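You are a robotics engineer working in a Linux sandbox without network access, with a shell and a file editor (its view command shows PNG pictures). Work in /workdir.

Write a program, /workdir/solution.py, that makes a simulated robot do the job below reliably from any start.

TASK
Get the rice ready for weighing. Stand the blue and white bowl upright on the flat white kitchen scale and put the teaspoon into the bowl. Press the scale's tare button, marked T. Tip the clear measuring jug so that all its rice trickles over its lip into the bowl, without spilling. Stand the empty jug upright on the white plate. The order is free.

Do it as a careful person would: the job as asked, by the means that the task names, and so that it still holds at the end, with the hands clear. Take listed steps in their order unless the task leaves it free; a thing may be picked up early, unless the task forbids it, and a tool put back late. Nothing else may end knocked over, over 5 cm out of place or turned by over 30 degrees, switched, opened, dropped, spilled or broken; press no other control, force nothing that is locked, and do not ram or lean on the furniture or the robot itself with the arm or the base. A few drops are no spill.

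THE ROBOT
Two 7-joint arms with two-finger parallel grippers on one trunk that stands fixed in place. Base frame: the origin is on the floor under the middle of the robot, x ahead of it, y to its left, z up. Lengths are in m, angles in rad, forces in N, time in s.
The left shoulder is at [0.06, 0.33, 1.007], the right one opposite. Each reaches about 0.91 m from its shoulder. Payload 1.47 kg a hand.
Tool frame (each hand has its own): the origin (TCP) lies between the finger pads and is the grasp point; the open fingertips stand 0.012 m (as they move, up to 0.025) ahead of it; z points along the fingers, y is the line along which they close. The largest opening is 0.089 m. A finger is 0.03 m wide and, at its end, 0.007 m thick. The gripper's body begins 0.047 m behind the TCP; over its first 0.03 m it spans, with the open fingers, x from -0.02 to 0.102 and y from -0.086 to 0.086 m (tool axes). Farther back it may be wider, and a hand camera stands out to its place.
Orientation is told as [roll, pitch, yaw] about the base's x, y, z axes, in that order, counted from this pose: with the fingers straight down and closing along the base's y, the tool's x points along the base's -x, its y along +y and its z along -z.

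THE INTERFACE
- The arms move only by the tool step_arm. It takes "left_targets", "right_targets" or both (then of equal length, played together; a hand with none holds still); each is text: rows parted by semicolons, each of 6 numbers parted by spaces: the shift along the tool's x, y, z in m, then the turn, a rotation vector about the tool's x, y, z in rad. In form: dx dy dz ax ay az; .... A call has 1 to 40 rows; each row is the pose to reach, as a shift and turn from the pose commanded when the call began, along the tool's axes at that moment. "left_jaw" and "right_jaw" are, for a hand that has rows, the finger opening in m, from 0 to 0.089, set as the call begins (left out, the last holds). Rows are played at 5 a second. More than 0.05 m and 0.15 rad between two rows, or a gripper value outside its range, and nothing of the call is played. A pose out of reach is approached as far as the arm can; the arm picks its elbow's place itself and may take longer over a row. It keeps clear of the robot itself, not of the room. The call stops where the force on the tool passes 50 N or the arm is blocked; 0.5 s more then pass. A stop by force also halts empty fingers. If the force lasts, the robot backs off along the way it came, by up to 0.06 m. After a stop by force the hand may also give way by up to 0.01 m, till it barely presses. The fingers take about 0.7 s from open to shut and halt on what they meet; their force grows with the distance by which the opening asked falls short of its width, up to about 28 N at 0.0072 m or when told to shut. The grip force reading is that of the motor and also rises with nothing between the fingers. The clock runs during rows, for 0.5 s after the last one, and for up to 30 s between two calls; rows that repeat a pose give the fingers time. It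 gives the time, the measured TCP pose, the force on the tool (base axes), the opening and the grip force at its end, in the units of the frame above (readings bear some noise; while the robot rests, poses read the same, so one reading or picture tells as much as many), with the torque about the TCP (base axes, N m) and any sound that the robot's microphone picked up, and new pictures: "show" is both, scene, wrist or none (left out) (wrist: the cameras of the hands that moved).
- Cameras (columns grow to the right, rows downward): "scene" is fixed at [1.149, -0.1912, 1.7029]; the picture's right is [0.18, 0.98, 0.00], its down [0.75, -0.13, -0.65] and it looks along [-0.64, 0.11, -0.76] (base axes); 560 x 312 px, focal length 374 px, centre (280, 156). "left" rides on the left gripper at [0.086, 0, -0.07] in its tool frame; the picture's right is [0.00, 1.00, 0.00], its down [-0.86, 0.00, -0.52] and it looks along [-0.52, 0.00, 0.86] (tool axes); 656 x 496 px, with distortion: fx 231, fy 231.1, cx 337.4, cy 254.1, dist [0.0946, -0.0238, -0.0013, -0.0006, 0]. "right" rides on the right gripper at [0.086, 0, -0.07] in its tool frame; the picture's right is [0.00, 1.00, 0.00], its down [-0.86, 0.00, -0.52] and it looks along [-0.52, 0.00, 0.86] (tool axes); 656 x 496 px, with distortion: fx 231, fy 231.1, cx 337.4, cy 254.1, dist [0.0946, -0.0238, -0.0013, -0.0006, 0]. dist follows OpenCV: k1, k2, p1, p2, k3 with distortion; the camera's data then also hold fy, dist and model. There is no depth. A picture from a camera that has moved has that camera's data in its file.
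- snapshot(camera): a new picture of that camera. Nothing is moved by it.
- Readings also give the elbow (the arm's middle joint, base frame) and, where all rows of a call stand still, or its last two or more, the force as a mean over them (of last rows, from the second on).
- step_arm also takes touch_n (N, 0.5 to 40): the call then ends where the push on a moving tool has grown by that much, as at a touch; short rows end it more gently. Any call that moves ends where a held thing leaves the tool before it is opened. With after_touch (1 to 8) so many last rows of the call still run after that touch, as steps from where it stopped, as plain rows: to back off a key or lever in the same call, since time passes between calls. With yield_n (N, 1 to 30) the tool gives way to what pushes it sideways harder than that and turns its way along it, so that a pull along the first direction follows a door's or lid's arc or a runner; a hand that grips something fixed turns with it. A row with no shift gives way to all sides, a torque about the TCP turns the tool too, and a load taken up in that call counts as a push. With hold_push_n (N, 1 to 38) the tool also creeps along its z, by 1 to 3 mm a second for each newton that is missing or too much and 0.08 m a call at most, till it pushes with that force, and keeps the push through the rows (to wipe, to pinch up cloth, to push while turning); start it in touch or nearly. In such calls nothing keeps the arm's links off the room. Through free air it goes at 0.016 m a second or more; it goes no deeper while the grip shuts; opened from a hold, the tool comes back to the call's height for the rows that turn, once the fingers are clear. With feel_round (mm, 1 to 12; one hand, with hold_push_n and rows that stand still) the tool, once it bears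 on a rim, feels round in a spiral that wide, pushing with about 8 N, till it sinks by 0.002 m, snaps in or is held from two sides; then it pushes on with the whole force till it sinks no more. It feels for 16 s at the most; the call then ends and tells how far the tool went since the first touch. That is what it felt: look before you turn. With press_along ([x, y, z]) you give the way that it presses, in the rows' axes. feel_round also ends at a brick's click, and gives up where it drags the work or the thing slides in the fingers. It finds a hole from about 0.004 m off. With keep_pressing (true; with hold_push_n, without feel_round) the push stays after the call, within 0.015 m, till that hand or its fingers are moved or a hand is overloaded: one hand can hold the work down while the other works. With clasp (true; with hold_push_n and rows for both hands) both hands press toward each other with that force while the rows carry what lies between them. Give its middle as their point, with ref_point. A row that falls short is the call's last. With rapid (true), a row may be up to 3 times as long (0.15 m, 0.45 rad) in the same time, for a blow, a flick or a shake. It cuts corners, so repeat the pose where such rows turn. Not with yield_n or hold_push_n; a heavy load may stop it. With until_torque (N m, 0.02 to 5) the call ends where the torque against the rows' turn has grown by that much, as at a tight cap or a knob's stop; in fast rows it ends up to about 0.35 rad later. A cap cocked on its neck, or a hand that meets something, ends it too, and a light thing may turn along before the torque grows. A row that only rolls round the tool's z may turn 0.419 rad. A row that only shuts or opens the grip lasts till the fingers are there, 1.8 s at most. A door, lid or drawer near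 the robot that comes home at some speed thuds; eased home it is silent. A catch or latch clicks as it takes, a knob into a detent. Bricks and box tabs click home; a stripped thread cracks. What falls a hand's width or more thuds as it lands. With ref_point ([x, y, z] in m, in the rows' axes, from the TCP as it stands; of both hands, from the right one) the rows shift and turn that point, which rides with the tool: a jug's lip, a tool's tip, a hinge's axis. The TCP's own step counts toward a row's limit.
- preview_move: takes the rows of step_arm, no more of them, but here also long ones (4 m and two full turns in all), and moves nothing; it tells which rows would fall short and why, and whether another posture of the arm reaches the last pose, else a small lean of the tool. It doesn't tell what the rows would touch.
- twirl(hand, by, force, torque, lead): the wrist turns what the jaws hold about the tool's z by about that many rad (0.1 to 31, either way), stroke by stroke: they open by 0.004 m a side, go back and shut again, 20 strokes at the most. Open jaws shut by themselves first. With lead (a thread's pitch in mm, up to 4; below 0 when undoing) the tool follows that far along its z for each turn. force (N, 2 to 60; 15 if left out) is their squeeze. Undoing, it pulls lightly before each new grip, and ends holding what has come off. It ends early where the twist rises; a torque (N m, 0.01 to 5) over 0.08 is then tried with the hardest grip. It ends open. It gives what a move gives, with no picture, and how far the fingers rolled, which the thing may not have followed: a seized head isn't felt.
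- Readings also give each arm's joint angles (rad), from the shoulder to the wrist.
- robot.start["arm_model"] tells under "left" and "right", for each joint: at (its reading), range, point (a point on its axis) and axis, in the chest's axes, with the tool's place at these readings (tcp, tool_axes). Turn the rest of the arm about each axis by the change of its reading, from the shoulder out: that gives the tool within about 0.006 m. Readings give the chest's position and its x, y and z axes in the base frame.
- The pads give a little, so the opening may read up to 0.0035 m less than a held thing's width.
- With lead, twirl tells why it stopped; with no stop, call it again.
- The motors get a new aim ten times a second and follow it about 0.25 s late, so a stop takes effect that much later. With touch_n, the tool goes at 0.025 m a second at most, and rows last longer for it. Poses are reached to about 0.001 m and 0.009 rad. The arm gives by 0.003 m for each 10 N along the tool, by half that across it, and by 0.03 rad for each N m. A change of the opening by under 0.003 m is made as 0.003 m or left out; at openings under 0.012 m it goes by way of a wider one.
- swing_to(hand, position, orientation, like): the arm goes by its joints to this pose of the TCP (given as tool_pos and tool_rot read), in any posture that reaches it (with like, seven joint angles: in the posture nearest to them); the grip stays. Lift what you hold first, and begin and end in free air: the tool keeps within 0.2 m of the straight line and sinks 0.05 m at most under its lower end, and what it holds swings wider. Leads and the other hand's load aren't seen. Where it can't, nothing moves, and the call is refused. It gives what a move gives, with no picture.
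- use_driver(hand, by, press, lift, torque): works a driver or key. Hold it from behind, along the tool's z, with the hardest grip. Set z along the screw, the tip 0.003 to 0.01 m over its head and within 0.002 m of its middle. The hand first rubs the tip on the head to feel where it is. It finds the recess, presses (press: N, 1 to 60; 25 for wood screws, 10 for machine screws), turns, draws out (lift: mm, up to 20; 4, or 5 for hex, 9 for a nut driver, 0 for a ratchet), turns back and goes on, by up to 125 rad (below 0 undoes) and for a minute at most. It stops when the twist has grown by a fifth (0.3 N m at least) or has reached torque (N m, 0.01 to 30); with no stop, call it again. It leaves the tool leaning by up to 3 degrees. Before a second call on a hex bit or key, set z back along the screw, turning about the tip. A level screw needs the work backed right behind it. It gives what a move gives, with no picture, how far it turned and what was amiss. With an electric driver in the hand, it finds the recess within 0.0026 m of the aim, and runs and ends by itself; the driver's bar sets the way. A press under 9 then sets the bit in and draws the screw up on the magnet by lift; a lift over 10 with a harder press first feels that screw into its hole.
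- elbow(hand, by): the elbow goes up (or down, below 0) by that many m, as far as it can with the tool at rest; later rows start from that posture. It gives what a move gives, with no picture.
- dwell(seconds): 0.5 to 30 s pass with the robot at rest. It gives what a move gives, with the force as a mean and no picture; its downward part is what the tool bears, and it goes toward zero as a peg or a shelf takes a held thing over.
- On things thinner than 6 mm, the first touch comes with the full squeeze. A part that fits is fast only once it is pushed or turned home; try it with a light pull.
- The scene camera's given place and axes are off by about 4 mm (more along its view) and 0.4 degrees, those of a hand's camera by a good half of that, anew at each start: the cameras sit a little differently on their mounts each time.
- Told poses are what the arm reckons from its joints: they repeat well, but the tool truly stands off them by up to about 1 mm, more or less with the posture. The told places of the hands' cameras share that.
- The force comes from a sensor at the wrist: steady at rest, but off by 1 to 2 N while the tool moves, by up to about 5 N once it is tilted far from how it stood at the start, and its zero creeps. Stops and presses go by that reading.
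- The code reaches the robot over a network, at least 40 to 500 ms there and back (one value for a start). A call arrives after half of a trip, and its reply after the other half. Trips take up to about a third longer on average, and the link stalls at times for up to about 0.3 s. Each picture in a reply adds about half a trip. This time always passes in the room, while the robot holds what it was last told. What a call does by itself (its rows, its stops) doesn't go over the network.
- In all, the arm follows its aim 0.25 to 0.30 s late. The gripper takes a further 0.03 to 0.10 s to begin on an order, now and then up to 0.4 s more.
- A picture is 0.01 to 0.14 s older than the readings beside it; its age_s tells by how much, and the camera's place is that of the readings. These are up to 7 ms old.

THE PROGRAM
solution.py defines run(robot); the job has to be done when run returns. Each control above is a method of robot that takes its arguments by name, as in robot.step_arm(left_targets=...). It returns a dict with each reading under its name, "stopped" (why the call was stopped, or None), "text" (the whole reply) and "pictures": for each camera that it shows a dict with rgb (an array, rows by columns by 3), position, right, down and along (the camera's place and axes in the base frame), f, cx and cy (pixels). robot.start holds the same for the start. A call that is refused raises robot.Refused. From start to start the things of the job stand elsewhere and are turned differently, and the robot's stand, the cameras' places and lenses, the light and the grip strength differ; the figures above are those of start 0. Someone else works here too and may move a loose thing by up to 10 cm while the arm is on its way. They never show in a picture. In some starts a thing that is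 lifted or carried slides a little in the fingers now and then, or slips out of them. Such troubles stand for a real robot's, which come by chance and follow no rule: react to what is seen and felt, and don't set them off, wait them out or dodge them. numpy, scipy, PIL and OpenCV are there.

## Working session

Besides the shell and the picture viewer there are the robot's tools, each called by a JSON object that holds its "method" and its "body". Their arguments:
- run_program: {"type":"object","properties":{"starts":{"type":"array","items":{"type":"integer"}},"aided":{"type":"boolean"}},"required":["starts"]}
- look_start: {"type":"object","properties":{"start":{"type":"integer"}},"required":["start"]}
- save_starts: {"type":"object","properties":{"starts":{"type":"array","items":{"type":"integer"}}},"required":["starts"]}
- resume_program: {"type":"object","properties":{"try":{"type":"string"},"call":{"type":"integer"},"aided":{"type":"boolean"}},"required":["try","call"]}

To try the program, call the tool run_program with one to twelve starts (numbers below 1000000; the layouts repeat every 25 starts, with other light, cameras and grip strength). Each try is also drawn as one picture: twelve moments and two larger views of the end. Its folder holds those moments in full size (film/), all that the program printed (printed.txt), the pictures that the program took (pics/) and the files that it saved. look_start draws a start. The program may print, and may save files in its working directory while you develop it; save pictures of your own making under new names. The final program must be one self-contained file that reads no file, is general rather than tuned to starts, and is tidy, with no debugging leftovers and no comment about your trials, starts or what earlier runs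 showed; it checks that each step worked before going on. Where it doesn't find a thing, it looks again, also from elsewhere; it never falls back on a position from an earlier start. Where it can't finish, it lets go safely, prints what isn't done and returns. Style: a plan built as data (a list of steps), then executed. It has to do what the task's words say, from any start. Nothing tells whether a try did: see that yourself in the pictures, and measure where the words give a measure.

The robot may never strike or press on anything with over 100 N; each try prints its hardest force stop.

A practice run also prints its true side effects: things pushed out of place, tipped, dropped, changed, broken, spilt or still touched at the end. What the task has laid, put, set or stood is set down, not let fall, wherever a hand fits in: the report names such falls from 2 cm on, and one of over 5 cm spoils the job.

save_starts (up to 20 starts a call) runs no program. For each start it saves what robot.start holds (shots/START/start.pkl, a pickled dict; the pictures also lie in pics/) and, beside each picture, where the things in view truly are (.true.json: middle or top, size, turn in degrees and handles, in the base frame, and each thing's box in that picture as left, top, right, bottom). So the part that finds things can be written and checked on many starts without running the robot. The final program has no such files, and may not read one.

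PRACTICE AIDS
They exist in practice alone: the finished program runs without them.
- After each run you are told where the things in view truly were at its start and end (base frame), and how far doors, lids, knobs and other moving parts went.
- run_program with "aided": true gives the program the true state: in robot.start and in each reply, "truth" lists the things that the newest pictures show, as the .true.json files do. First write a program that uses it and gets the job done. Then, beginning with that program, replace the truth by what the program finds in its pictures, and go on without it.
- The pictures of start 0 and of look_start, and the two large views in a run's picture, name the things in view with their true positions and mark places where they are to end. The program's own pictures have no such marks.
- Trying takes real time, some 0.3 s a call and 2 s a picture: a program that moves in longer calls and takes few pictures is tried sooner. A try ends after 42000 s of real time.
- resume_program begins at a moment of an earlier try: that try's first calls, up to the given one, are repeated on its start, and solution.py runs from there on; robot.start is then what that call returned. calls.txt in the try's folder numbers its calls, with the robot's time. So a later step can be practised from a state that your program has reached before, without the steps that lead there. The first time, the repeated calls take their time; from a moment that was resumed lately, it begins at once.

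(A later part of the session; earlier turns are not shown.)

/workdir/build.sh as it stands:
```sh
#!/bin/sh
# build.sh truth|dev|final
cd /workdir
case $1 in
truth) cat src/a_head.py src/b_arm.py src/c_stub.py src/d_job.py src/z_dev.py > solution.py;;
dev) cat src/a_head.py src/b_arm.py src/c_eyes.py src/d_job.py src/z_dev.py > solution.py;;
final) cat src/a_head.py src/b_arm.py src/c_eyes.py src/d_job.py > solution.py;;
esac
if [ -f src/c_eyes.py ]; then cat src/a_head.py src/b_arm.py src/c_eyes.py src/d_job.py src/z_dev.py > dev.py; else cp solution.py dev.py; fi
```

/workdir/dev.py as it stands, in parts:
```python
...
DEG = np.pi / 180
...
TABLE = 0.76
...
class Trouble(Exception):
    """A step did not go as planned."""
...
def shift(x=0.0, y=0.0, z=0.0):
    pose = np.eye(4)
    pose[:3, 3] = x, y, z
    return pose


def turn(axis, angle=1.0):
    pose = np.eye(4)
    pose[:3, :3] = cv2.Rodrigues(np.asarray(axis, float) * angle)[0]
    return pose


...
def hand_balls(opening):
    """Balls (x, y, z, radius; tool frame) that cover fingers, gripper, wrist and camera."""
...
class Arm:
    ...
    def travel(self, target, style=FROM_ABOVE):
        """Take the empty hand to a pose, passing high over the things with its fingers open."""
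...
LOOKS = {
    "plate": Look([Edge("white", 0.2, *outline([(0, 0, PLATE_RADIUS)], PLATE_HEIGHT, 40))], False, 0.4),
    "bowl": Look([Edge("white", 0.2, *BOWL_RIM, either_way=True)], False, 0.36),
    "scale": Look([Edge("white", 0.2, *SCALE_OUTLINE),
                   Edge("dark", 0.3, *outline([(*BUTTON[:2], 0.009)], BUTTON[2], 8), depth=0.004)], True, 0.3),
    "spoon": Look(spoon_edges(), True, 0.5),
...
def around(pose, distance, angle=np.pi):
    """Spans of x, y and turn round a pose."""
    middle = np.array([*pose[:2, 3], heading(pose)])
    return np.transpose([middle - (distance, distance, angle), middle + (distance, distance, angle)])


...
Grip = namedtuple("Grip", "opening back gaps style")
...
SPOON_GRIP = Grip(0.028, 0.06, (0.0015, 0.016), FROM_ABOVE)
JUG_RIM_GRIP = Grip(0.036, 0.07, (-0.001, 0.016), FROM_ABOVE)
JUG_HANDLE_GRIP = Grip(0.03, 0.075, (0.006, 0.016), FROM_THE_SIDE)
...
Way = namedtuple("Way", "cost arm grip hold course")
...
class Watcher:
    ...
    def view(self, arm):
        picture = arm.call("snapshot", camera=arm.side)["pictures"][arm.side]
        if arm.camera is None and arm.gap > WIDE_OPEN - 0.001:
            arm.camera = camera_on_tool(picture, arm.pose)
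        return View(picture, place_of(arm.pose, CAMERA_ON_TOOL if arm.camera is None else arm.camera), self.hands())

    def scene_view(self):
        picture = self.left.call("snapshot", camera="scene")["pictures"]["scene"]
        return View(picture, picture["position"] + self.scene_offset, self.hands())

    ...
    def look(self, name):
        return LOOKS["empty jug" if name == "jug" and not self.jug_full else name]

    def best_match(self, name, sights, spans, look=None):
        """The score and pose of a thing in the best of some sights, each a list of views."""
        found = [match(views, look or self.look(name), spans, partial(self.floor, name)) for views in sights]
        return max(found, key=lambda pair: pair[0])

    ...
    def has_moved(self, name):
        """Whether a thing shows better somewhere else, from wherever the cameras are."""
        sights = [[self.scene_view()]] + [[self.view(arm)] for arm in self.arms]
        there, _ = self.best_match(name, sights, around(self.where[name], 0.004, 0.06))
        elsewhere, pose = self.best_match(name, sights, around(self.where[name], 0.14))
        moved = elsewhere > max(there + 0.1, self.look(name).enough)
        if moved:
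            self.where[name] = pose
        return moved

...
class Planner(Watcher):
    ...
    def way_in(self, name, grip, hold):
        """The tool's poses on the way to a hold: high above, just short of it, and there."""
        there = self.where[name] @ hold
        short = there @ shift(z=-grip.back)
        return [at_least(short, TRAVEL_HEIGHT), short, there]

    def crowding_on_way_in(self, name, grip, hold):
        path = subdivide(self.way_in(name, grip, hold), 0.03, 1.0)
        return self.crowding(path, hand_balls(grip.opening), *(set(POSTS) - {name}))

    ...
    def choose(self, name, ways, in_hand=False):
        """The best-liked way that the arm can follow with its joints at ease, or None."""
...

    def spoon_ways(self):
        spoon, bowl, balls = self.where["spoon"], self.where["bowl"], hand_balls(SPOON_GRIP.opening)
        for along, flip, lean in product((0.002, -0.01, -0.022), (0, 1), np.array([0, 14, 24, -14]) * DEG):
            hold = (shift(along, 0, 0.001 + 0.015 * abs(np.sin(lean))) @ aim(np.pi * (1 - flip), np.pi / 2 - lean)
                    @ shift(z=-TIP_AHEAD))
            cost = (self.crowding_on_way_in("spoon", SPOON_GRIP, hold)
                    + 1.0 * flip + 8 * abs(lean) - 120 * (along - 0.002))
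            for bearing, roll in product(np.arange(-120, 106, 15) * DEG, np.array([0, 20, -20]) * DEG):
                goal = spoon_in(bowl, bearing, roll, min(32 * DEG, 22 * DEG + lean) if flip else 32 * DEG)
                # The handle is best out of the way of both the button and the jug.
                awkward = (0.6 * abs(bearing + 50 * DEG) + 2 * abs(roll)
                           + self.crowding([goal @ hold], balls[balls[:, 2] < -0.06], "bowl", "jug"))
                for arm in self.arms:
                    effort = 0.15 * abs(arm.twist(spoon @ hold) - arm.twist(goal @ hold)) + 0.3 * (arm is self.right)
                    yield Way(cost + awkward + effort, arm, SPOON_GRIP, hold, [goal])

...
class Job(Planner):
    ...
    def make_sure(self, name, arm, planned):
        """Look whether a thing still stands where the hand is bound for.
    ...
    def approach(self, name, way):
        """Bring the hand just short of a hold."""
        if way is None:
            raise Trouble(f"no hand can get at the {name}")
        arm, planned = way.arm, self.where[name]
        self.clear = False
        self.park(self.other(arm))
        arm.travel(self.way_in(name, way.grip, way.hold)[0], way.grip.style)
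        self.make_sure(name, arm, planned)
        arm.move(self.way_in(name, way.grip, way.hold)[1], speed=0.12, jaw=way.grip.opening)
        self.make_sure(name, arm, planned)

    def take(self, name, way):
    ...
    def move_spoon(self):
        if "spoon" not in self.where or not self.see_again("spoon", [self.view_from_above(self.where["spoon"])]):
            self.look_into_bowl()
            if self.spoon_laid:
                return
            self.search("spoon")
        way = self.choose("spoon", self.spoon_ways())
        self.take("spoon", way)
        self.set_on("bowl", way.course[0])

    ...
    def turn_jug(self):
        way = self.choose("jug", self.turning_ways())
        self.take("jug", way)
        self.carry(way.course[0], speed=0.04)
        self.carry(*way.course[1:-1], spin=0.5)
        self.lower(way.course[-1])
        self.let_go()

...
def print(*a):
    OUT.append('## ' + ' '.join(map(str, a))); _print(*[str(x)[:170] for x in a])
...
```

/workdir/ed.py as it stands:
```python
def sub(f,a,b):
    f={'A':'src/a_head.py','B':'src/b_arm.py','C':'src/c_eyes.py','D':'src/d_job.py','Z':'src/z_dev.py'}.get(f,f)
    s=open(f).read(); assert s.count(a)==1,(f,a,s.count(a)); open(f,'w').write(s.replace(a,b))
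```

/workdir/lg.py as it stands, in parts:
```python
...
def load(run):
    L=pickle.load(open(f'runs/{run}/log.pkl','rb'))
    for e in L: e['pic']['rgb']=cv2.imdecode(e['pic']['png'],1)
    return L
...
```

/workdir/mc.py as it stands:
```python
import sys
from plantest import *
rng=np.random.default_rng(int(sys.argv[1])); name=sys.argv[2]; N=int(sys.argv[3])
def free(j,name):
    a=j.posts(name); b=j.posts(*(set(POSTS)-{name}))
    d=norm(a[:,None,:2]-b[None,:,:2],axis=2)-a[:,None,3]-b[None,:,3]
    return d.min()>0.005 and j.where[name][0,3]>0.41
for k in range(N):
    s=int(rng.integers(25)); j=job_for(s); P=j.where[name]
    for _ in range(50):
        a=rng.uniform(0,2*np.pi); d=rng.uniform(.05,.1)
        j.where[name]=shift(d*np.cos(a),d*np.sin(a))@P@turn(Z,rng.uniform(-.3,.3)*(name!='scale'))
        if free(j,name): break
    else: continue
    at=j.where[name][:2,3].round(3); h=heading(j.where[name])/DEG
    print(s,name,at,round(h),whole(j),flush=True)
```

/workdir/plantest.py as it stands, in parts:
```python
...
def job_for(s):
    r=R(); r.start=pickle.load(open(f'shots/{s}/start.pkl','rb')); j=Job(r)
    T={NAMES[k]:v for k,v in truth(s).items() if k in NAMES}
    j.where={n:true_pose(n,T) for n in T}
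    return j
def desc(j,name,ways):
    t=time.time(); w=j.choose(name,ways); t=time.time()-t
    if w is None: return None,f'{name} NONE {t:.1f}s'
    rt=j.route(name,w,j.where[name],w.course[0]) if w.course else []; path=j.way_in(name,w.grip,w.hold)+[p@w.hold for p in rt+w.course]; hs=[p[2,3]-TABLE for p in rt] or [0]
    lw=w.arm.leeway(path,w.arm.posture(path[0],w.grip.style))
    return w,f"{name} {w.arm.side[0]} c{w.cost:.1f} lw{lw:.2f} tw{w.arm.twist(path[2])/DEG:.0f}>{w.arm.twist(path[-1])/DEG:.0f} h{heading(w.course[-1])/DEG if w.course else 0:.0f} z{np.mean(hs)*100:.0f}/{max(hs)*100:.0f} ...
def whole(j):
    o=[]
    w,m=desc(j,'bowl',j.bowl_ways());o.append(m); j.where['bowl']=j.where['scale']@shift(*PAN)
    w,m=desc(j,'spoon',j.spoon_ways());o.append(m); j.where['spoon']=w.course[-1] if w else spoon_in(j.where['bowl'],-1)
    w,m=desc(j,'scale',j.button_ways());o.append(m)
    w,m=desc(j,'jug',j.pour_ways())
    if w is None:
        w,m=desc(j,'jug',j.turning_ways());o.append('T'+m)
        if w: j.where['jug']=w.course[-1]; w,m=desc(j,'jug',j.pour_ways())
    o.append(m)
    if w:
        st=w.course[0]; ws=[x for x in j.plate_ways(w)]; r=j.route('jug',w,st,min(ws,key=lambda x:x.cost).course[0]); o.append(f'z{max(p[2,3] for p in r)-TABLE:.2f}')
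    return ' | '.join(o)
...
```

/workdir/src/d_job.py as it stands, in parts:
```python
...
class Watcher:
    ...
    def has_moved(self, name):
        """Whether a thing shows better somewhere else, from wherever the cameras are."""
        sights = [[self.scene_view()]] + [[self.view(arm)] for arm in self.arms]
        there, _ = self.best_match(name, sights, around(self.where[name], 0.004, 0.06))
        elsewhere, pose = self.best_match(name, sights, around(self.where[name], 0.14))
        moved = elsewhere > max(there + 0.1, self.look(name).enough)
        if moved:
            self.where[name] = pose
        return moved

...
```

```bash
cd /workdir && ./build.sh dev; (OMP_NUM_THREADS=1 python3 mc.py 2 bowl 120 > mc_bowl.txt 2>&1 &) ; OMP_NUM_THREADS=1 timeout 500 python3 mc.py 3 spoon 200 > mc_spoon.txt 2>&1; wc -l mc_*.txt; grep NONE mc_bowl.txt mc_spoon.txt | cut -c1-200
```

```text
  120 mc_bowl.txt
   60 mc_jug.txt
  200 mc_spoon.txt
  380 total
mc_spoon.txt:23 spoon [0.489 0.014] -87 bowl l c0.5 lw0.30 tw-90>-90 h-26 z4/4 0s | spoon NONE 0.1s | scale l c0.3 lw0.64 tw60>60 h0 z0/0 0s | jug r c3.7 lw0.32 tw70>-11 h180 z4/4 0s | z0.05
mc_spoon.txt:3 spoon [0.534 0.063] -97 bowl l c0.5 lw0.31 tw90>90 h-36 z3/4 0s | spoon NONE 0.1s | scale l c0.5 lw0.46 tw45>45 h0 z0/0 0s | Tjug r c1.9 lw0.31 tw154>-17 h25 z3/3 0s | jug r c3.5 lw0.31
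mc_spoon.txt:3 spoon [0.545 0.049] -88 bowl l c0.5 lw0.31 tw90>90 h-36 z3/4 0s | spoon NONE 0.1s | scale l c0.5 lw0.46 tw45>45 h0 z0/0 0s | Tjug r c1.9 lw0.31 tw154>-17 h25 z3/3 0s | jug r c3.5 lw0.31
mc_spoon.txt:23 spoon [0.489 0.1  ] -102 bowl l c0.5 lw0.30 tw-90>-90 h-26 z4/4 0s | spoon NONE 0.1s | scale l c0.3 lw0.64 tw60>60 h0 z0/0 0s | jug r c3.7 lw0.32 tw70>-11 h180 z4/4 0s | z0.05
mc_spoon.txt:22 spoon [ 0.527 -0.131] -122 bowl l c0.5 lw0.30 tw-90>-90 h-23 z4/4 0s | spoon NONE 0.1s | scale l c0.5 lw0.46 tw45>45 h0 z0/0 0s | jug r c3.5 lw0.29 tw73>-19 h170 z3/4 0s | z0.05
```

```bash
cd /workdir && for r in runs/008_* runs/012_*; do echo "$r $(grep -m2 'match spoon' $r/trace.txt | sed -E 's/ +match spoon ([0-9.]+).*ERR \[([^]]*)\].*/\1 (\2)/' | tr -s ' ' | tr '\n' ' ') | $(grep 'match spoon' $r/trace.txt | tail -n +3 | head -5| awk '{print $3}' | tr '\n' ' ')"; done
```

```text
runs/008_start0 0.56 (0.5 4.5 0. ) 0.71 (-0.5 1. 0. )  | 0.68 0.74 0.75 0.17 0.40 
runs/008_start11 0.55 ( 1. -2.5 0. ) 0.58 (2.5 5.5 0. )  | 0.70 0.69 0.76 
runs/008_start12 0.72 ( 2.5 -6. 0. ) 0.69 ( 2. -1. 0.)  | 0.62 0.66 0.70 
runs/008_start13 0.60 (-1. 3. 0.) 0.70 (-1.5 3. 0. )  | 0.71 0.70 0.63 
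runs/008_start14 0.47 (358. 63. 0.) 0.65 ( 2. -1. 0.)  | 0.60 0.54 0.66 
runs/008_start15 0.63 (2.5 5. 0. ) 0.74 (2. 0. 0.)  | 0.66 0.75 0.79 
runs/008_start17 0.62 (5. 2.5 0. ) 0.64 ( 0.5 -1. 0. )  | 0.74 0.78 0.80 
runs/008_start18 0.43 (5. 1. 0.) 0.58 ( 1.5 -0.5 0. )  | 0.62 0.71 0.76 
runs/008_start4 0.63 (4. 4. 0.) 0.72 (3.5 5. 0. )  | 0.66 0.75 0.74 
runs/008_start5 0.71 (1.5 4.5 0. ) 0.47 ( 313.5 -765. 0. )  | 0.75 0.78 0.78 
runs/008_start6 0.54 (3.5 0.5 0. ) 0.70 (-1. -1. 0.)  | 0.66 0.44 0.66 0.45 0.67 
runs/008_start9 0.65 (1.5 0. 0. ) 0.73 (2. 6.5 0. )  | 0.69 0.72 0.75 
runs/012_start0 0.56 (1. 9. 0.) 0.71 (-0.5 1. 0. )  | 0.67 0.72 0.76 
runs/012_start10 0.46 (4. 0. 0.) 0.59 (-4.5 5.5 0. )  | 0.55 0.52 0.65 0.58 
runs/012_start11 0.54 ( 0. -1.5 0. ) 0.57 (4. 4. 0.)  | 0.70 0.70 0.78 
runs/012_start19 0.63 (1.5 1. 0. ) 0.73 (5. 6. 0.)  | 0.64 0.73 0.81 
runs/012_start20 0.65 ( 1. -0.5 0. ) 0.47 ( 273. -817. 0.)  | 0.72 0.73 0.62 
runs/012_start21 0.69 ( 4.5 -5.5 0. ) 0.73 ( 0. -4. 0.)  | 0.56 0.62 0.68 
runs/012_start22 0.63 (2.5 1.5 0. ) 0.68 (0. 1.5 0. )  | 0.59 0.52 0.70 
runs/012_start23 0.70 ( 1. -1.5 0. ) 0.59 (-1. 0. 0.)  | 0.67 0.61 0.14 0.51 0.53 
runs/012_start24 0.66 ( 0.5 -1. 0. ) 0.71 ( 1. -2. 0.)  | 0.63 0.39 0.38 0.28 0.62 
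runs/012_start6 0.54 ( 3. -0.5 0. ) 0.70 (-1. -1.5 0. )  | 0.66 0.46 0.65 0.55 
runs/012_start7 0.51 (1.5 6. 0. ) 0.62 ( 5.5 -1. 0. )  | 0.58 0.70 0.77 
runs/012_start8 0.57 ( 5. -3. 0.) 0.68 ( 4. -1. 0.)  | 0.60 0.73 0.72 
```

```bash
cd /workdir && ls runs/013_start20/pics | head -80 | tr '\n' ' '; python3 - <<'E'
import pickle,cv2,numpy as np
L=pickle.load(open('runs/013_start20/log.pkl','rb'))
ims=[]
for i in (7,8,len(L)-3):
    im=cv2.imdecode(L[i]['pic']['png'],1)[:,:,::-1]; print(i,L[i]['tag'])
    ims.append(im)
cv2.imwrite('v/a.png',np.hstack(ims))
E
```

```text
112_right.json 112_right.png 114_left.json 114_left.png 115_right.json 115_right.png 116_scene.json 116_scene.png 118_right.json 118_right.png 120_right.json 120_right.png 124_left.json 124_left.png 126_left.json 126_left.png 128_left.json 128_left.png 130_left.json 130_left.png 140_right.json 140_right.png 142_right.json 142_right.png 144_right.json 144_right.png 146_right.json 146_right.png 150_right.json 150_right.png 154_scene.json 154_scene.png 155_left.json 155_left.png 156_right.json 156_right.png 165_right.json 165_right.png 166_left.json 166_left.png 167_scene.json 167_scene.png 168_left.json 168_left.png 169_right.json 169_right.png 173_scene.json 173_scene.png 174_left.json 174_left.png 175_right.json 175_right.png 178_scene.json 178_scene.png 179_left.json 179_left.png 180_right.json 180_right.png 187_right.json 187_right.png 190_right.json 190_right.png 192_left.json 192_left.png 193_right.json 193_right.png 7 press_tare/approach/make_sure
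8 press_tare/approach/make_sure
29 look_at_jug/view_from_above
```

View /workdir/v/a.png

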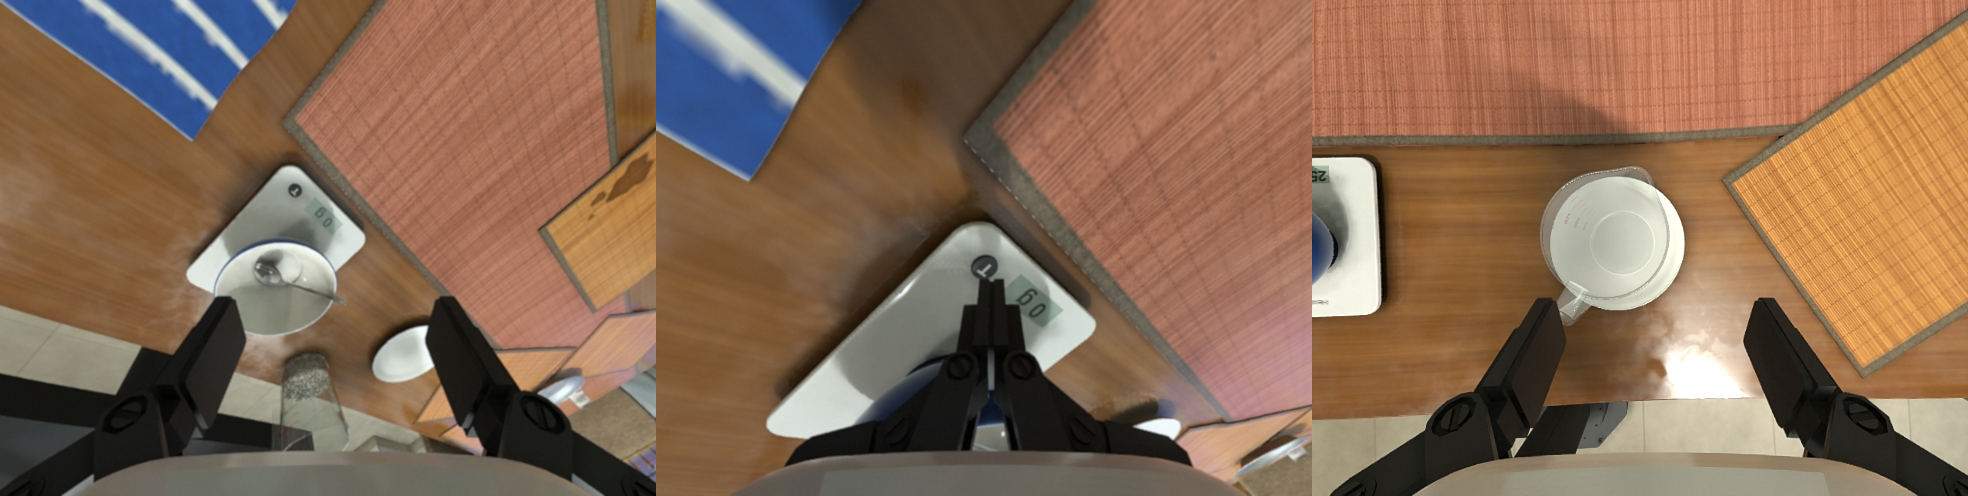

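```bash
cd /workdir && cp -r src src_v3 && python3 - <<'E'
from ed import sub
sub('D','''        self.take("jug", way)
        self.view(way.arm)
        return way
''','''        self.take("jug", way)
        return way
''')
sub('D','''        sights = [[self.scene_view()]] + [[self.view(arm)] for arm in self.arms]
        there, _ = self.best_match(name, sights, around(self.where[name], 0.004, 0.06))
        elsewhere, pose = self.best_match(name, sights, around(self.where[name], 0.14))
        moved = elsewhere > max(there + 0.1, self.look(name).enough)
''','''        look = LOOKS["rice" if name == "jug" else name]
        sights = [[self.scene_view()]] + [[self.view(arm)] for arm in self.arms]
        there, _ = self.best_match(name, sights, around(self.where[name], 0.004, 0.06), look)
        elsewhere, pose = self.best_match(name, sights, around(self.where[name], 0.14), look)
        moved = elsewhere > max(there + 0.1, look.enough)
''')
sub('D','''        arm.travel(self.way_in(name, way.grip, way.hold)[0], way.grip.style)
        self.make_sure(name, arm, planned)
''','''        arm.travel(self.way_in(name, way.grip, way.hold)[0], way.grip.style)
        if name != "jug" and self.jug_full and self.has_moved("jug"):
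            raise Trouble("the jug is no longer where it was seen")
        self.make_sure(name, arm, planned)
''')
sub('D','''        spoon, bowl, balls = self.where["spoon"], self.where["bowl"], hand_balls(SPOON_GRIP.opening)
''','''        spoon, bowl, balls = self.where["spoon"], self.where["bowl"], hand_balls(grip.opening)
''')
sub('D','def spoon_ways(self):','def spoon_ways(self, grip):')
sub('D','self.crowding_on_way_in("spoon", SPOON_GRIP, hold)','self.crowding_on_way_in("spoon", grip, hold)')
sub('D','yield Way(cost + awkward + effort, arm, SPOON_GRIP, hold, [goal])','yield Way(cost + awkward + effort, arm, grip, hold, [goal])')
sub('D','''        way = self.choose("spoon", self.spoon_ways())
''','''        way = (self.choose("spoon", self.spoon_ways(SPOON_GRIP))
               or self.choose("spoon", self.spoon_ways(NARROW_SPOON_GRIP)))
''')
sub('D','''JUG_RIM_GRIP = Grip(''','''NARROW_SPOON_GRIP = SPOON_GRIP._replace(opening=0.016)
JUG_RIM_GRIP = Grip(''')
sub('plantest.py',"w,m=desc(j,'spoon',j.spoon_ways());","w,m=desc(j,'spoon',j.spoon_ways(SPOON_GRIP)); w,m=(w,m) if w else desc(j,'spoon',j.spoon_ways(NARROW_SPOON_GRIP));")
E
./build.sh dev; python3 - <<'E'
from plantest import *
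for s,x,y,h in ((23,.489,.014,-87),(3,.534,.063,-97),(3,.545,.049,-88),(23,.489,.1,-102),(22,.527,-.131,-122)):
    j=job_for(s); j.where['spoon']=shift(x,y,TABLE)@turn(Z,h*DEG); print(whole(j)[:110])
E
grep -n "press_tare/approach/make_sure" -A1 runs/012_start0/trace.txt | head
```

```text
bowl l c0.5 lw0.30 tw-90>-90 h-26 z4/4 0s | spoon NONE 0.1s | scale l c0.3 lw0.64 tw60>60 h0 z0/0 0s | jug r c
bowl l c0.5 lw0.31 tw90>90 h-36 z3/4 0s | spoon l c10.8 lw0.38 tw114>24 h180 z12/15 0s | scale l c0.5 lw0.46 t
bowl l c0.5 lw0.31 tw90>90 h-36 z3/4 0s | spoon NONE 0.1s | scale l c0.5 lw0.46 tw45>45 h0 z0/0 0s | Tjug r c1
bowl l c0.5 lw0.30 tw-90>-90 h-26 z4/4 0s | spoon NONE 0.1s | scale l c0.3 lw0.64 tw60>60 h0 z0/0 0s | jug r c
bowl l c0.5 lw0.30 tw-90>-90 h-23 z4/4 0s | spoon NONE 0.1s | scale l c0.5 lw0.46 tw45>45 h0 z0/0 0s | jug r c
109:   pic 26 left press_tare/approach/make_sure 
110-   match scale 0.67 [0.67, 0.69] cpu 0.1 at [0.721 0.022 0.76 ] -0 ERR [1. 2. 0.] -0.3
--
112:   pic 27 left press_tare/approach/make_sure 
113-   match scale 0.74 [0.74] cpu 0.0 at [0.722 0.024 0.76 ] -0 ERR [2. 4. 0.] -0.0
```

```bash
cd /workdir && python3 - <<'E'
from ed import sub
sub('D','hand_balls(grip.opening)\n        for along','hand_balls(SPOON_GRIP.opening)\n        for along')
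sub('D','def spoon_ways(self, grip):','def spoon_ways(self):')
sub('D','self.crowding_on_way_in("spoon", grip, hold)','self.crowding_on_way_in("spoon", SPOON_GRIP, hold)')
sub('D','yield Way(cost + awkward + effort, arm, grip, hold, [goal])','yield Way(cost + awkward + effort, arm, SPOON_GRIP, hold, [goal])')
sub('D','''        way = (self.choose("spoon", self.spoon_ways(SPOON_GRIP))
               or self.choose("spoon", self.spoon_ways(NARROW_SPOON_GRIP)))
''','''        way = self.choose("spoon", self.spoon_ways())
''')
sub('D','NARROW_SPOON_GRIP = SPOON_GRIP._replace(opening=0.016)\n','')
sub('plantest.py',"w,m=desc(j,'spoon',j.spoon_ways(SPOON_GRIP)); w,m=(w,m) if w else desc(j,'spoon',j.spoon_ways(NARROW_SPOON_GRIP));","w,m=desc(j,'spoon',j.spoon_ways());")
sub('D','''        """Whether a thing shows better somewhere else, from wherever the cameras are."""''','''        """Whether a thing (the jug by its rice) shows better somewhere else, from wherever the cameras are."""''')
E
diff src/d_job.py src_v3/d_job.py; ./build.sh final; python3 -m pyflakes solution.py; python3 - <<'E'
import re
s=open('/workdir/solution.py').read()
names=set(re.findall(r'\b[A-Z][A-Z_]{2,}\b',s))|set(re.findall(r'def (\w+)',s))
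print([n for n in names if len(re.findall(r'\b'+n+r'\b',s))<2]); print(max(map(len,s.split('\n'))), len(s.split('\n')))
E
./build.sh dev
```

```text
119,120c119
<         """Whether a thing (the jug by its rice) shows better somewhere else, from wherever the cameras are."""
<         look = LOOKS["rice" if name == "jug" else name]
---
>         """Whether a thing shows better somewhere else, from wherever the cameras are."""
122,124c121,123
<         there, _ = self.best_match(name, sights, around(self.where[name], 0.004, 0.06), look)
<         elsewhere, pose = self.best_match(name, sights, around(self.where[name], 0.14), look)
<         moved = elsewhere > max(there + 0.1, look.enough)
---
>         there, _ = self.best_match(name, sights, around(self.where[name], 0.004, 0.06))
>         elsewhere, pose = self.best_match(name, sights, around(self.where[name], 0.14))
>         moved = elsewhere > max(there + 0.1, self.look(name).enough)
367,368d365
<         if name != "jug" and self.jug_full and self.has_moved("jug"):
<             raise Trouble("the jug is no longer where it was seen")
521a519
>         self.view(way.arm)
['MORPH_TOPHAT', 'INTER_LINEAR', 'DISPLAY', 'MORPH_OPEN', 'upward_force']
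120 1155
python3.13: No module named pyflakes
```

{"method": "run_program", "body": {"starts": [24,26,28,29,30,31,32,33,34,35,36,37], "aided": true}}

```text
start 24: the program ran to its end; ended at 225 s after 147 calls; force stops 0; side effects: none; picture: runs/015_start24/film.png
truly, at the start (base frame, m): cereal bowl middle [0.599, 0.277, 0.794], turned 83.0 degrees; kitchen scale pan top [0.702, 0.07, 0.778], turned 90.0 degrees; teaspoon middle [0.52, 0.006, 0.767], turned -132.0 degrees; kitchen scale tare button middle [0.806, 0.125, 0.779], slid to -0.0 (shut 0.0, open 0.002); measuring jug middle [0.731, -0.119, 0.832], turned -155.0 degrees; side plate middle [0.703, -0.393, 0.77], turned -92.0 degrees
truly, at the end (base frame, m): cereal bowl middle [0.703, 0.069, 0.812], turned 66.0 degrees; kitchen scale pan top [0.702, 0.07, 0.778], turned 90.0 degrees; teaspoon middle [0.722, 0.052, 0.824], turned 134.0 degrees; kitchen scale tare button middle [0.806, 0.125, 0.779], slid to -0.0 (shut 0.0, open 0.002); measuring jug middle [0.689, -0.39, 0.839], turned 146.0 degrees; side plate middle [0.703, -0.393, 0.77], turned -92.0 degrees
truly, parts that move: kitchen scale tare button slides from 0 (shut) to 2 (open) mm: -0 at the start, -0 to 2 on the way, -0 at the end

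start 26: the program ran to its end; ended at 206 s after 132 calls; force stops 0; side effects: none; picture: runs/015_start26/film.png
truly, at the start (base frame, m): cereal bowl middle [0.62, 0.404, 0.794], turned -91.0 degrees; kitchen scale pan top [0.652, 0.07, 0.778], turned 90.0 degrees; teaspoon middle [0.454, 0.229, 0.767], turned -106.0 degrees; kitchen scale tare button middle [0.756, 0.125, 0.779], slid to -0.0 (shut 0.0, open 0.002); measuring jug middle [0.667, -0.124, 0.832], turned 158.0 degrees; side plate middle [0.679, -0.38, 0.77], turned -88.0 degrees
truly, at the end (base frame, m): cereal bowl middle [0.652, 0.067, 0.812], turned -123.0 degrees; kitchen scale pan top [0.652, 0.07, 0.778], turned 90.0 degrees; teaspoon middle [0.664, 0.042, 0.825], turned 119.0 degrees; kitchen scale tare button middle [0.756, 0.125, 0.779], slid to -0.0 (shut 0.0, open 0.002); measuring jug middle [0.664, -0.379, 0.839], turned 151.0 degrees; side plate middle [0.679, -0.38, 0.77], turned -88.0 degrees
truly, parts that move: kitchen scale tare button slides from 0 (shut) to 2 (open) mm: -0 at the start, -0 to 1.7 on the way, -0 at the end

start 28: the program ran to its end; ended at 255 s after 146 calls; force stops 0; side effects: none; picture: runs/015_start28/film.png
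truly, at the start (base frame, m): cereal bowl middle [0.598, 0.45, 0.794], turned 167.0 degrees; kitchen scale pan top [0.652, 0.07, 0.778], turned 90.0 degrees; teaspoon middle [0.492, -0.004, 0.767], turned -81.0 degrees; kitchen scale tare button middle [0.756, 0.125, 0.779], slid to -0.0 (shut 0.0, open 0.002); measuring jug middle [0.698, -0.131, 0.832], turned 7.0 degrees; side plate middle [0.504, -0.335, 0.77], turned -98.0 degrees
truly, at the end (base frame, m): cereal bowl middle [0.655, 0.07, 0.812], turned 130.0 degrees; kitchen scale pan top [0.652, 0.07, 0.778], turned 90.0 degrees; teaspoon middle [0.668, 0.048, 0.824], turned 120.0 degrees; kitchen scale tare button middle [0.756, 0.125, 0.779], slid to -0.0 (shut 0.0, open 0.002); measuring jug middle [0.489, -0.334, 0.839], turned 160.0 degrees; side plate middle [0.504, -0.335, 0.77], turned -98.0 degrees
truly, parts that move: kitchen scale tare button slides from 0 (shut) to 2 (open) mm: -0 at the start, -0 to 2 on the way, -0 at the end

start 29: the program ran to its end; ended at 229 s after 146 calls; force stops 0; side effects: none; picture: runs/015_start29/film.png
truly, at the start (base frame, m): cereal bowl middle [0.507, 0.409, 0.794], turned -37.0 degrees; kitchen scale pan top [0.602, 0.02, 0.778], turned 90.0 degrees; teaspoon middle [0.401, -0.014, 0.767], turned 56.0 degrees; kitchen scale tare button middle [0.706, 0.075, 0.779], slid to -0.0 (shut 0.0, open 0.002); measuring jug middle [0.624, -0.182, 0.832], turned -137.0 degrees; side plate middle [0.566, -0.448, 0.77], turned 83.0 degrees; kitchen scale middle [0.62, 0.02, 0.769], turned 90.0 degrees
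truly, at the end (base frame, m): cereal bowl middle [0.606, 0.02, 0.812], turned -77.0 degrees; kitchen scale pan top [0.602, 0.02, 0.778], turned 90.0 degrees; teaspoon middle [0.618, -0.002, 0.824], turned 121.0 degrees; kitchen scale tare button middle [0.706, 0.075, 0.779], slid to -0.0 (shut 0.0, open 0.002); measuring jug middle [0.552, -0.446, 0.839], turned 170.0 degrees; side plate middle [0.566, -0.448, 0.77], turned 83.0 degrees
truly, parts that move: kitchen scale tare button slides from 0 (shut) to 2 (open) mm: -0 at the start, -0 to 1.9 on the way, -0 at the end

start 30: the program ran to its end; ended at 278 s after 157 calls; force stops 0; side effects: none; picture: runs/015_start30/film.png
truly, at the start (base frame, m): cereal bowl middle [0.632, 0.49, 0.794], turned -4.0 degrees; kitchen scale pan top [0.702, 0.12, 0.778], turned 90.0 degrees; teaspoon middle [0.518, 0.231, 0.767], turned 93.0 degrees; kitchen scale tare button middle [0.806, 0.175, 0.779], slid to -0.0 (shut 0.0, open 0.002); measuring jug middle [0.554, -0.093, 0.832], turned -12.0 degrees; side plate middle [0.598, -0.323, 0.77], turned 177.0 degrees
truly, at the end (base frame, m): cereal bowl middle [0.704, 0.12, 0.812], turned -37.0 degrees; kitchen scale pan top [0.702, 0.12, 0.778], turned 90.0 degrees; teaspoon middle [0.722, 0.102, 0.824], turned 135.0 degrees; kitchen scale tare button middle [0.806, 0.175, 0.779], slid to -0.0 (shut 0.0, open 0.002); measuring jug middle [0.585, -0.319, 0.839], turned 146.0 degrees; side plate middle [0.598, -0.323, 0.77], turned 177.0 degrees
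truly, parts that move: kitchen scale tare button slides from 0 (shut) to 2 (open) mm: -0 at the start, -0 to 2 on the way, -0 at the end
put the teaspoon into the bowl: the spoon does not show where it was seen

start 31: the program ran to its end; ended at 223 s after 147 calls; force stops 0; side effects: none; picture: runs/015_start31/film.png
truly, at the start (base frame, m): cereal bowl middle [0.572, 0.206, 0.794], turned -178.0 degrees; kitchen scale pan top [0.652, 0.02, 0.778], turned 90.0 degrees; teaspoon middle [0.449, 0.201, 0.767], turned -103.0 degrees; kitchen scale tare button middle [0.756, 0.075, 0.779], slid to -0.0 (shut 0.0, open 0.002); measuring jug middle [0.588, -0.186, 0.832], turned -9.0 degrees; side plate middle [0.652, -0.428, 0.77], turned -95.0 degrees
truly, at the end (base frame, m): cereal bowl middle [0.655, 0.019, 0.812], turned 169.0 degrees; kitchen scale pan top [0.652, 0.02, 0.778], turned 90.0 degrees; teaspoon middle [0.668, -0.005, 0.825], turned 120.0 degrees; kitchen scale tare button middle [0.756, 0.075, 0.779], slid to -0.0 (shut 0.0, open 0.002); measuring jug middle [0.638, -0.422, 0.839], turned 148.0 degrees; side plate middle [0.652, -0.428, 0.77], turned -95.0 degrees
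truly, parts that move: kitchen scale tare button slides from 0 (shut) to 2 (open) mm: -0 at the start, -0 to 1.9 on the way, -0 at the end

start 32: the program ran to its end; ended at 193 s after 129 calls; force stops 0; side effects: none; picture: runs/015_start32/film.png
truly, at the start (base frame, m): cereal bowl middle [0.495, 0.333, 0.794], turned 46.0 degrees; kitchen scale pan top [0.602, 0.12, 0.778], turned 90.0 degrees; teaspoon middle [0.419, -0.073, 0.767], turned -178.0 degrees; kitchen scale tare button middle [0.706, 0.175, 0.779], slid to -0.0 (shut 0.0, open 0.002); measuring jug middle [0.604, -0.062, 0.832], turned -171.0 degrees; side plate middle [0.562, -0.304, 0.77], turned -5.0 degrees; kitchen scale middle [0.62, 0.12, 0.769], turned 90.0 degrees
truly, at the end (base frame, m): cereal bowl middle [0.605, 0.118, 0.812], turned 25.0 degrees; kitchen scale pan top [0.602, 0.12, 0.778], turned 90.0 degrees; teaspoon middle [0.628, 0.106, 0.825], turned 148.0 degrees; kitchen scale tare button middle [0.706, 0.175, 0.779], slid to -0.0 (shut 0.0, open 0.002); measuring jug middle [0.549, -0.299, 0.839], turned 160.0 degrees; side plate middle [0.562, -0.304, 0.77], turned -5.0 degrees
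truly, parts that move: kitchen scale tare button slides from 0 (shut) to 2 (open) mm: -0 at the start, -0 to 1.8 on the way, -0 at the end

start 33: the program ran to its end; ended at 222 s after 147 calls; force stops 0; side effects: none; picture: runs/015_start33/film.png
truly, at the start (base frame, m): cereal bowl middle [0.535, 0.523, 0.794], turned -176.0 degrees; kitchen scale pan top [0.652, 0.12, 0.778], turned 90.0 degrees; teaspoon middle [0.458, -0.052, 0.767], turned -22.0 degrees; kitchen scale tare button middle [0.756, 0.175, 0.779], slid to -0.0 (shut 0.0, open 0.002); measuring jug middle [0.635, -0.1, 0.832], turned 180.0 degrees; side plate middle [0.625, -0.324, 0.77], turned 77.0 degrees; kitchen scale middle [0.67, 0.12, 0.769], turned 90.0 degrees
truly, at the end (base frame, m): cereal bowl middle [0.654, 0.121, 0.812], turned 147.0 degrees; kitchen scale pan top [0.652, 0.12, 0.778], turned 90.0 degrees; teaspoon middle [0.672, 0.103, 0.825], turned 135.0 degrees; kitchen scale tare button middle [0.756, 0.175, 0.779], slid to -0.0 (shut 0.0, open 0.002); measuring jug middle [0.612, -0.315, 0.839], turned 149.0 degrees; side plate middle [0.625, -0.324, 0.77], turned 77.0 degrees
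truly, parts that move: kitchen scale tare button slides from 0 (shut) to 2 (open) mm: -0 at the start, -0 to 2 on the way, -0 at the end
stand the bowl on the scale: the fingers met something on their way to the bowl

start 34: the program ran to its end; ended at 229 s after 145 calls; force stops 0; side effects: none; picture: runs/015_start34/film.png
truly, at the start (base frame, m): cereal bowl middle [0.654, 0.281, 0.794], turned 68.0 degrees; kitchen scale pan top [0.702, 0.02, 0.778], turned 90.0 degrees; teaspoon middle [0.547, -0.026, 0.767], turned 105.0 degrees; kitchen scale tare button middle [0.806, 0.075, 0.779], slid to -0.0 (shut 0.0, open 0.002); measuring jug middle [0.716, -0.17, 0.832], turned 23.0 degrees; side plate middle [0.676, -0.425, 0.77], turned -117.0 degrees
truly, at the end (base frame, m): cereal bowl middle [0.703, 0.02, 0.812], turned 48.0 degrees; kitchen scale pan top [0.702, 0.02, 0.778], turned 90.0 degrees; teaspoon middle [0.722, 0.002, 0.825], turned 135.0 degrees; kitchen scale tare button middle [0.806, 0.075, 0.779], slid to -0.0 (shut 0.0, open 0.002); measuring jug middle [0.661, -0.42, 0.839], turned 151.0 degrees; side plate middle [0.676, -0.425, 0.77], turned -117.0 degrees
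truly, parts that move: kitchen scale tare button slides from 0 (shut) to 2 (open) mm: -0 at the start, -0 to 2 on the way, -0 at the end

start 35: the program ran to its end; ended at 232 s after 147 calls; force stops 0; side effects: none; picture: runs/015_start35/film.png
truly, at the start (base frame, m): cereal bowl middle [0.544, 0.388, 0.794], turned -86.0 degrees; kitchen scale pan top [0.602, 0.02, 0.778], turned 90.0 degrees; teaspoon middle [0.413, 0.016, 0.767], turned 156.0 degrees; kitchen scale tare button middle [0.706, 0.075, 0.779], slid to -0.0 (shut 0.0, open 0.002); measuring jug middle [0.514, -0.22, 0.832], turned 1.0 degrees; side plate middle [0.544, -0.417, 0.77], turned -171.0 degrees
truly, at the end (base frame, m): cereal bowl middle [0.602, 0.019, 0.812], turned -123.0 degrees; kitchen scale pan top [0.602, 0.02, 0.778], turned 90.0 degrees; teaspoon middle [0.614, -0.003, 0.824], turned 119.0 degrees; kitchen scale tare button middle [0.706, 0.075, 0.779], slid to -0.0 (shut 0.0, open 0.002); measuring jug middle [0.534, -0.421, 0.839], turned 151.0 degrees; side plate middle [0.544, -0.417, 0.77], turned -171.0 degrees
truly, parts that move: kitchen scale tare button slides from 0 (shut) to 2 (open) mm: -0 at the start, -0 to 2 on the way, -0 at the end

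start 36: the program ran to its end; ended at 234 s after 147 calls; force stops 0; side effects: none; picture: runs/015_start36/film.png
truly, at the start (base frame, m): cereal bowl middle [0.495, 0.418, 0.794], turned -35.0 degrees; kitchen scale pan top [0.602, 0.07, 0.778], turned 90.0 degrees; teaspoon middle [0.431, 0.211, 0.767], turned -36.0 degrees; kitchen scale tare button middle [0.706, 0.125, 0.779], slid to -0.0 (shut 0.0, open 0.002); measuring jug middle [0.496, -0.147, 0.832], turned 10.0 degrees; side plate middle [0.625, -0.406, 0.77], turned 178.0 degrees
truly, at the end (base frame, m): cereal bowl middle [0.603, 0.065, 0.812], turned -72.0 degrees; kitchen scale pan top [0.602, 0.07, 0.778], turned 90.0 degrees; teaspoon middle [0.616, 0.041, 0.825], turned 120.0 degrees; kitchen scale tare button middle [0.706, 0.125, 0.779], slid to -0.0 (shut 0.0, open 0.002); measuring jug middle [0.612, -0.405, 0.839], turned 161.0 degrees; side plate middle [0.625, -0.406, 0.77], turned 178.0 degrees
truly, parts that move: kitchen scale tare button slides from 0 (shut) to 2 (open) mm: -0 at the start, -0 to 1.4 on the way, -0 at the end

start 37: the program ran to its end; ended at 294 s after 183 calls; force stops 0; side effects: none; picture: runs/015_start37/film.png
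truly, at the start (base frame, m): cereal bowl middle [0.46, 0.42, 0.794], turned -123.0 degrees; kitchen scale pan top [0.602, 0.02, 0.778], turned 90.0 degrees; teaspoon middle [0.437, -0.126, 0.767], turned -82.0 degrees; kitchen scale tare button middle [0.706, 0.075, 0.779], slid to -0.0 (shut 0.0, open 0.002); measuring jug middle [0.64, -0.186, 0.832], turned -146.0 degrees; side plate middle [0.545, -0.436, 0.77], turned -73.0 degrees
truly, at the end (base frame, m): cereal bowl middle [0.604, 0.019, 0.812], turned -165.0 degrees; kitchen scale pan top [0.602, 0.02, 0.778], turned 90.0 degrees; teaspoon middle [0.622, 0.001, 0.824], turned 135.0 degrees; kitchen scale tare button middle [0.706, 0.075, 0.779], slid to -0.0 (shut 0.0, open 0.002); measuring jug middle [0.533, -0.43, 0.839], turned 150.0 degrees; side plate middle [0.545, -0.436, 0.77], turned -73.0 degrees
truly, parts that move: kitchen scale tare button slides from 0 (shut) to 2 (open) mm: -0 at the start, -0 to 1.2 on the way, -0 at the end
put the teaspoon into the bowl: the spoon is not in the fingers
pour the rice into the bowl: the jug is slipping from the fingers
```

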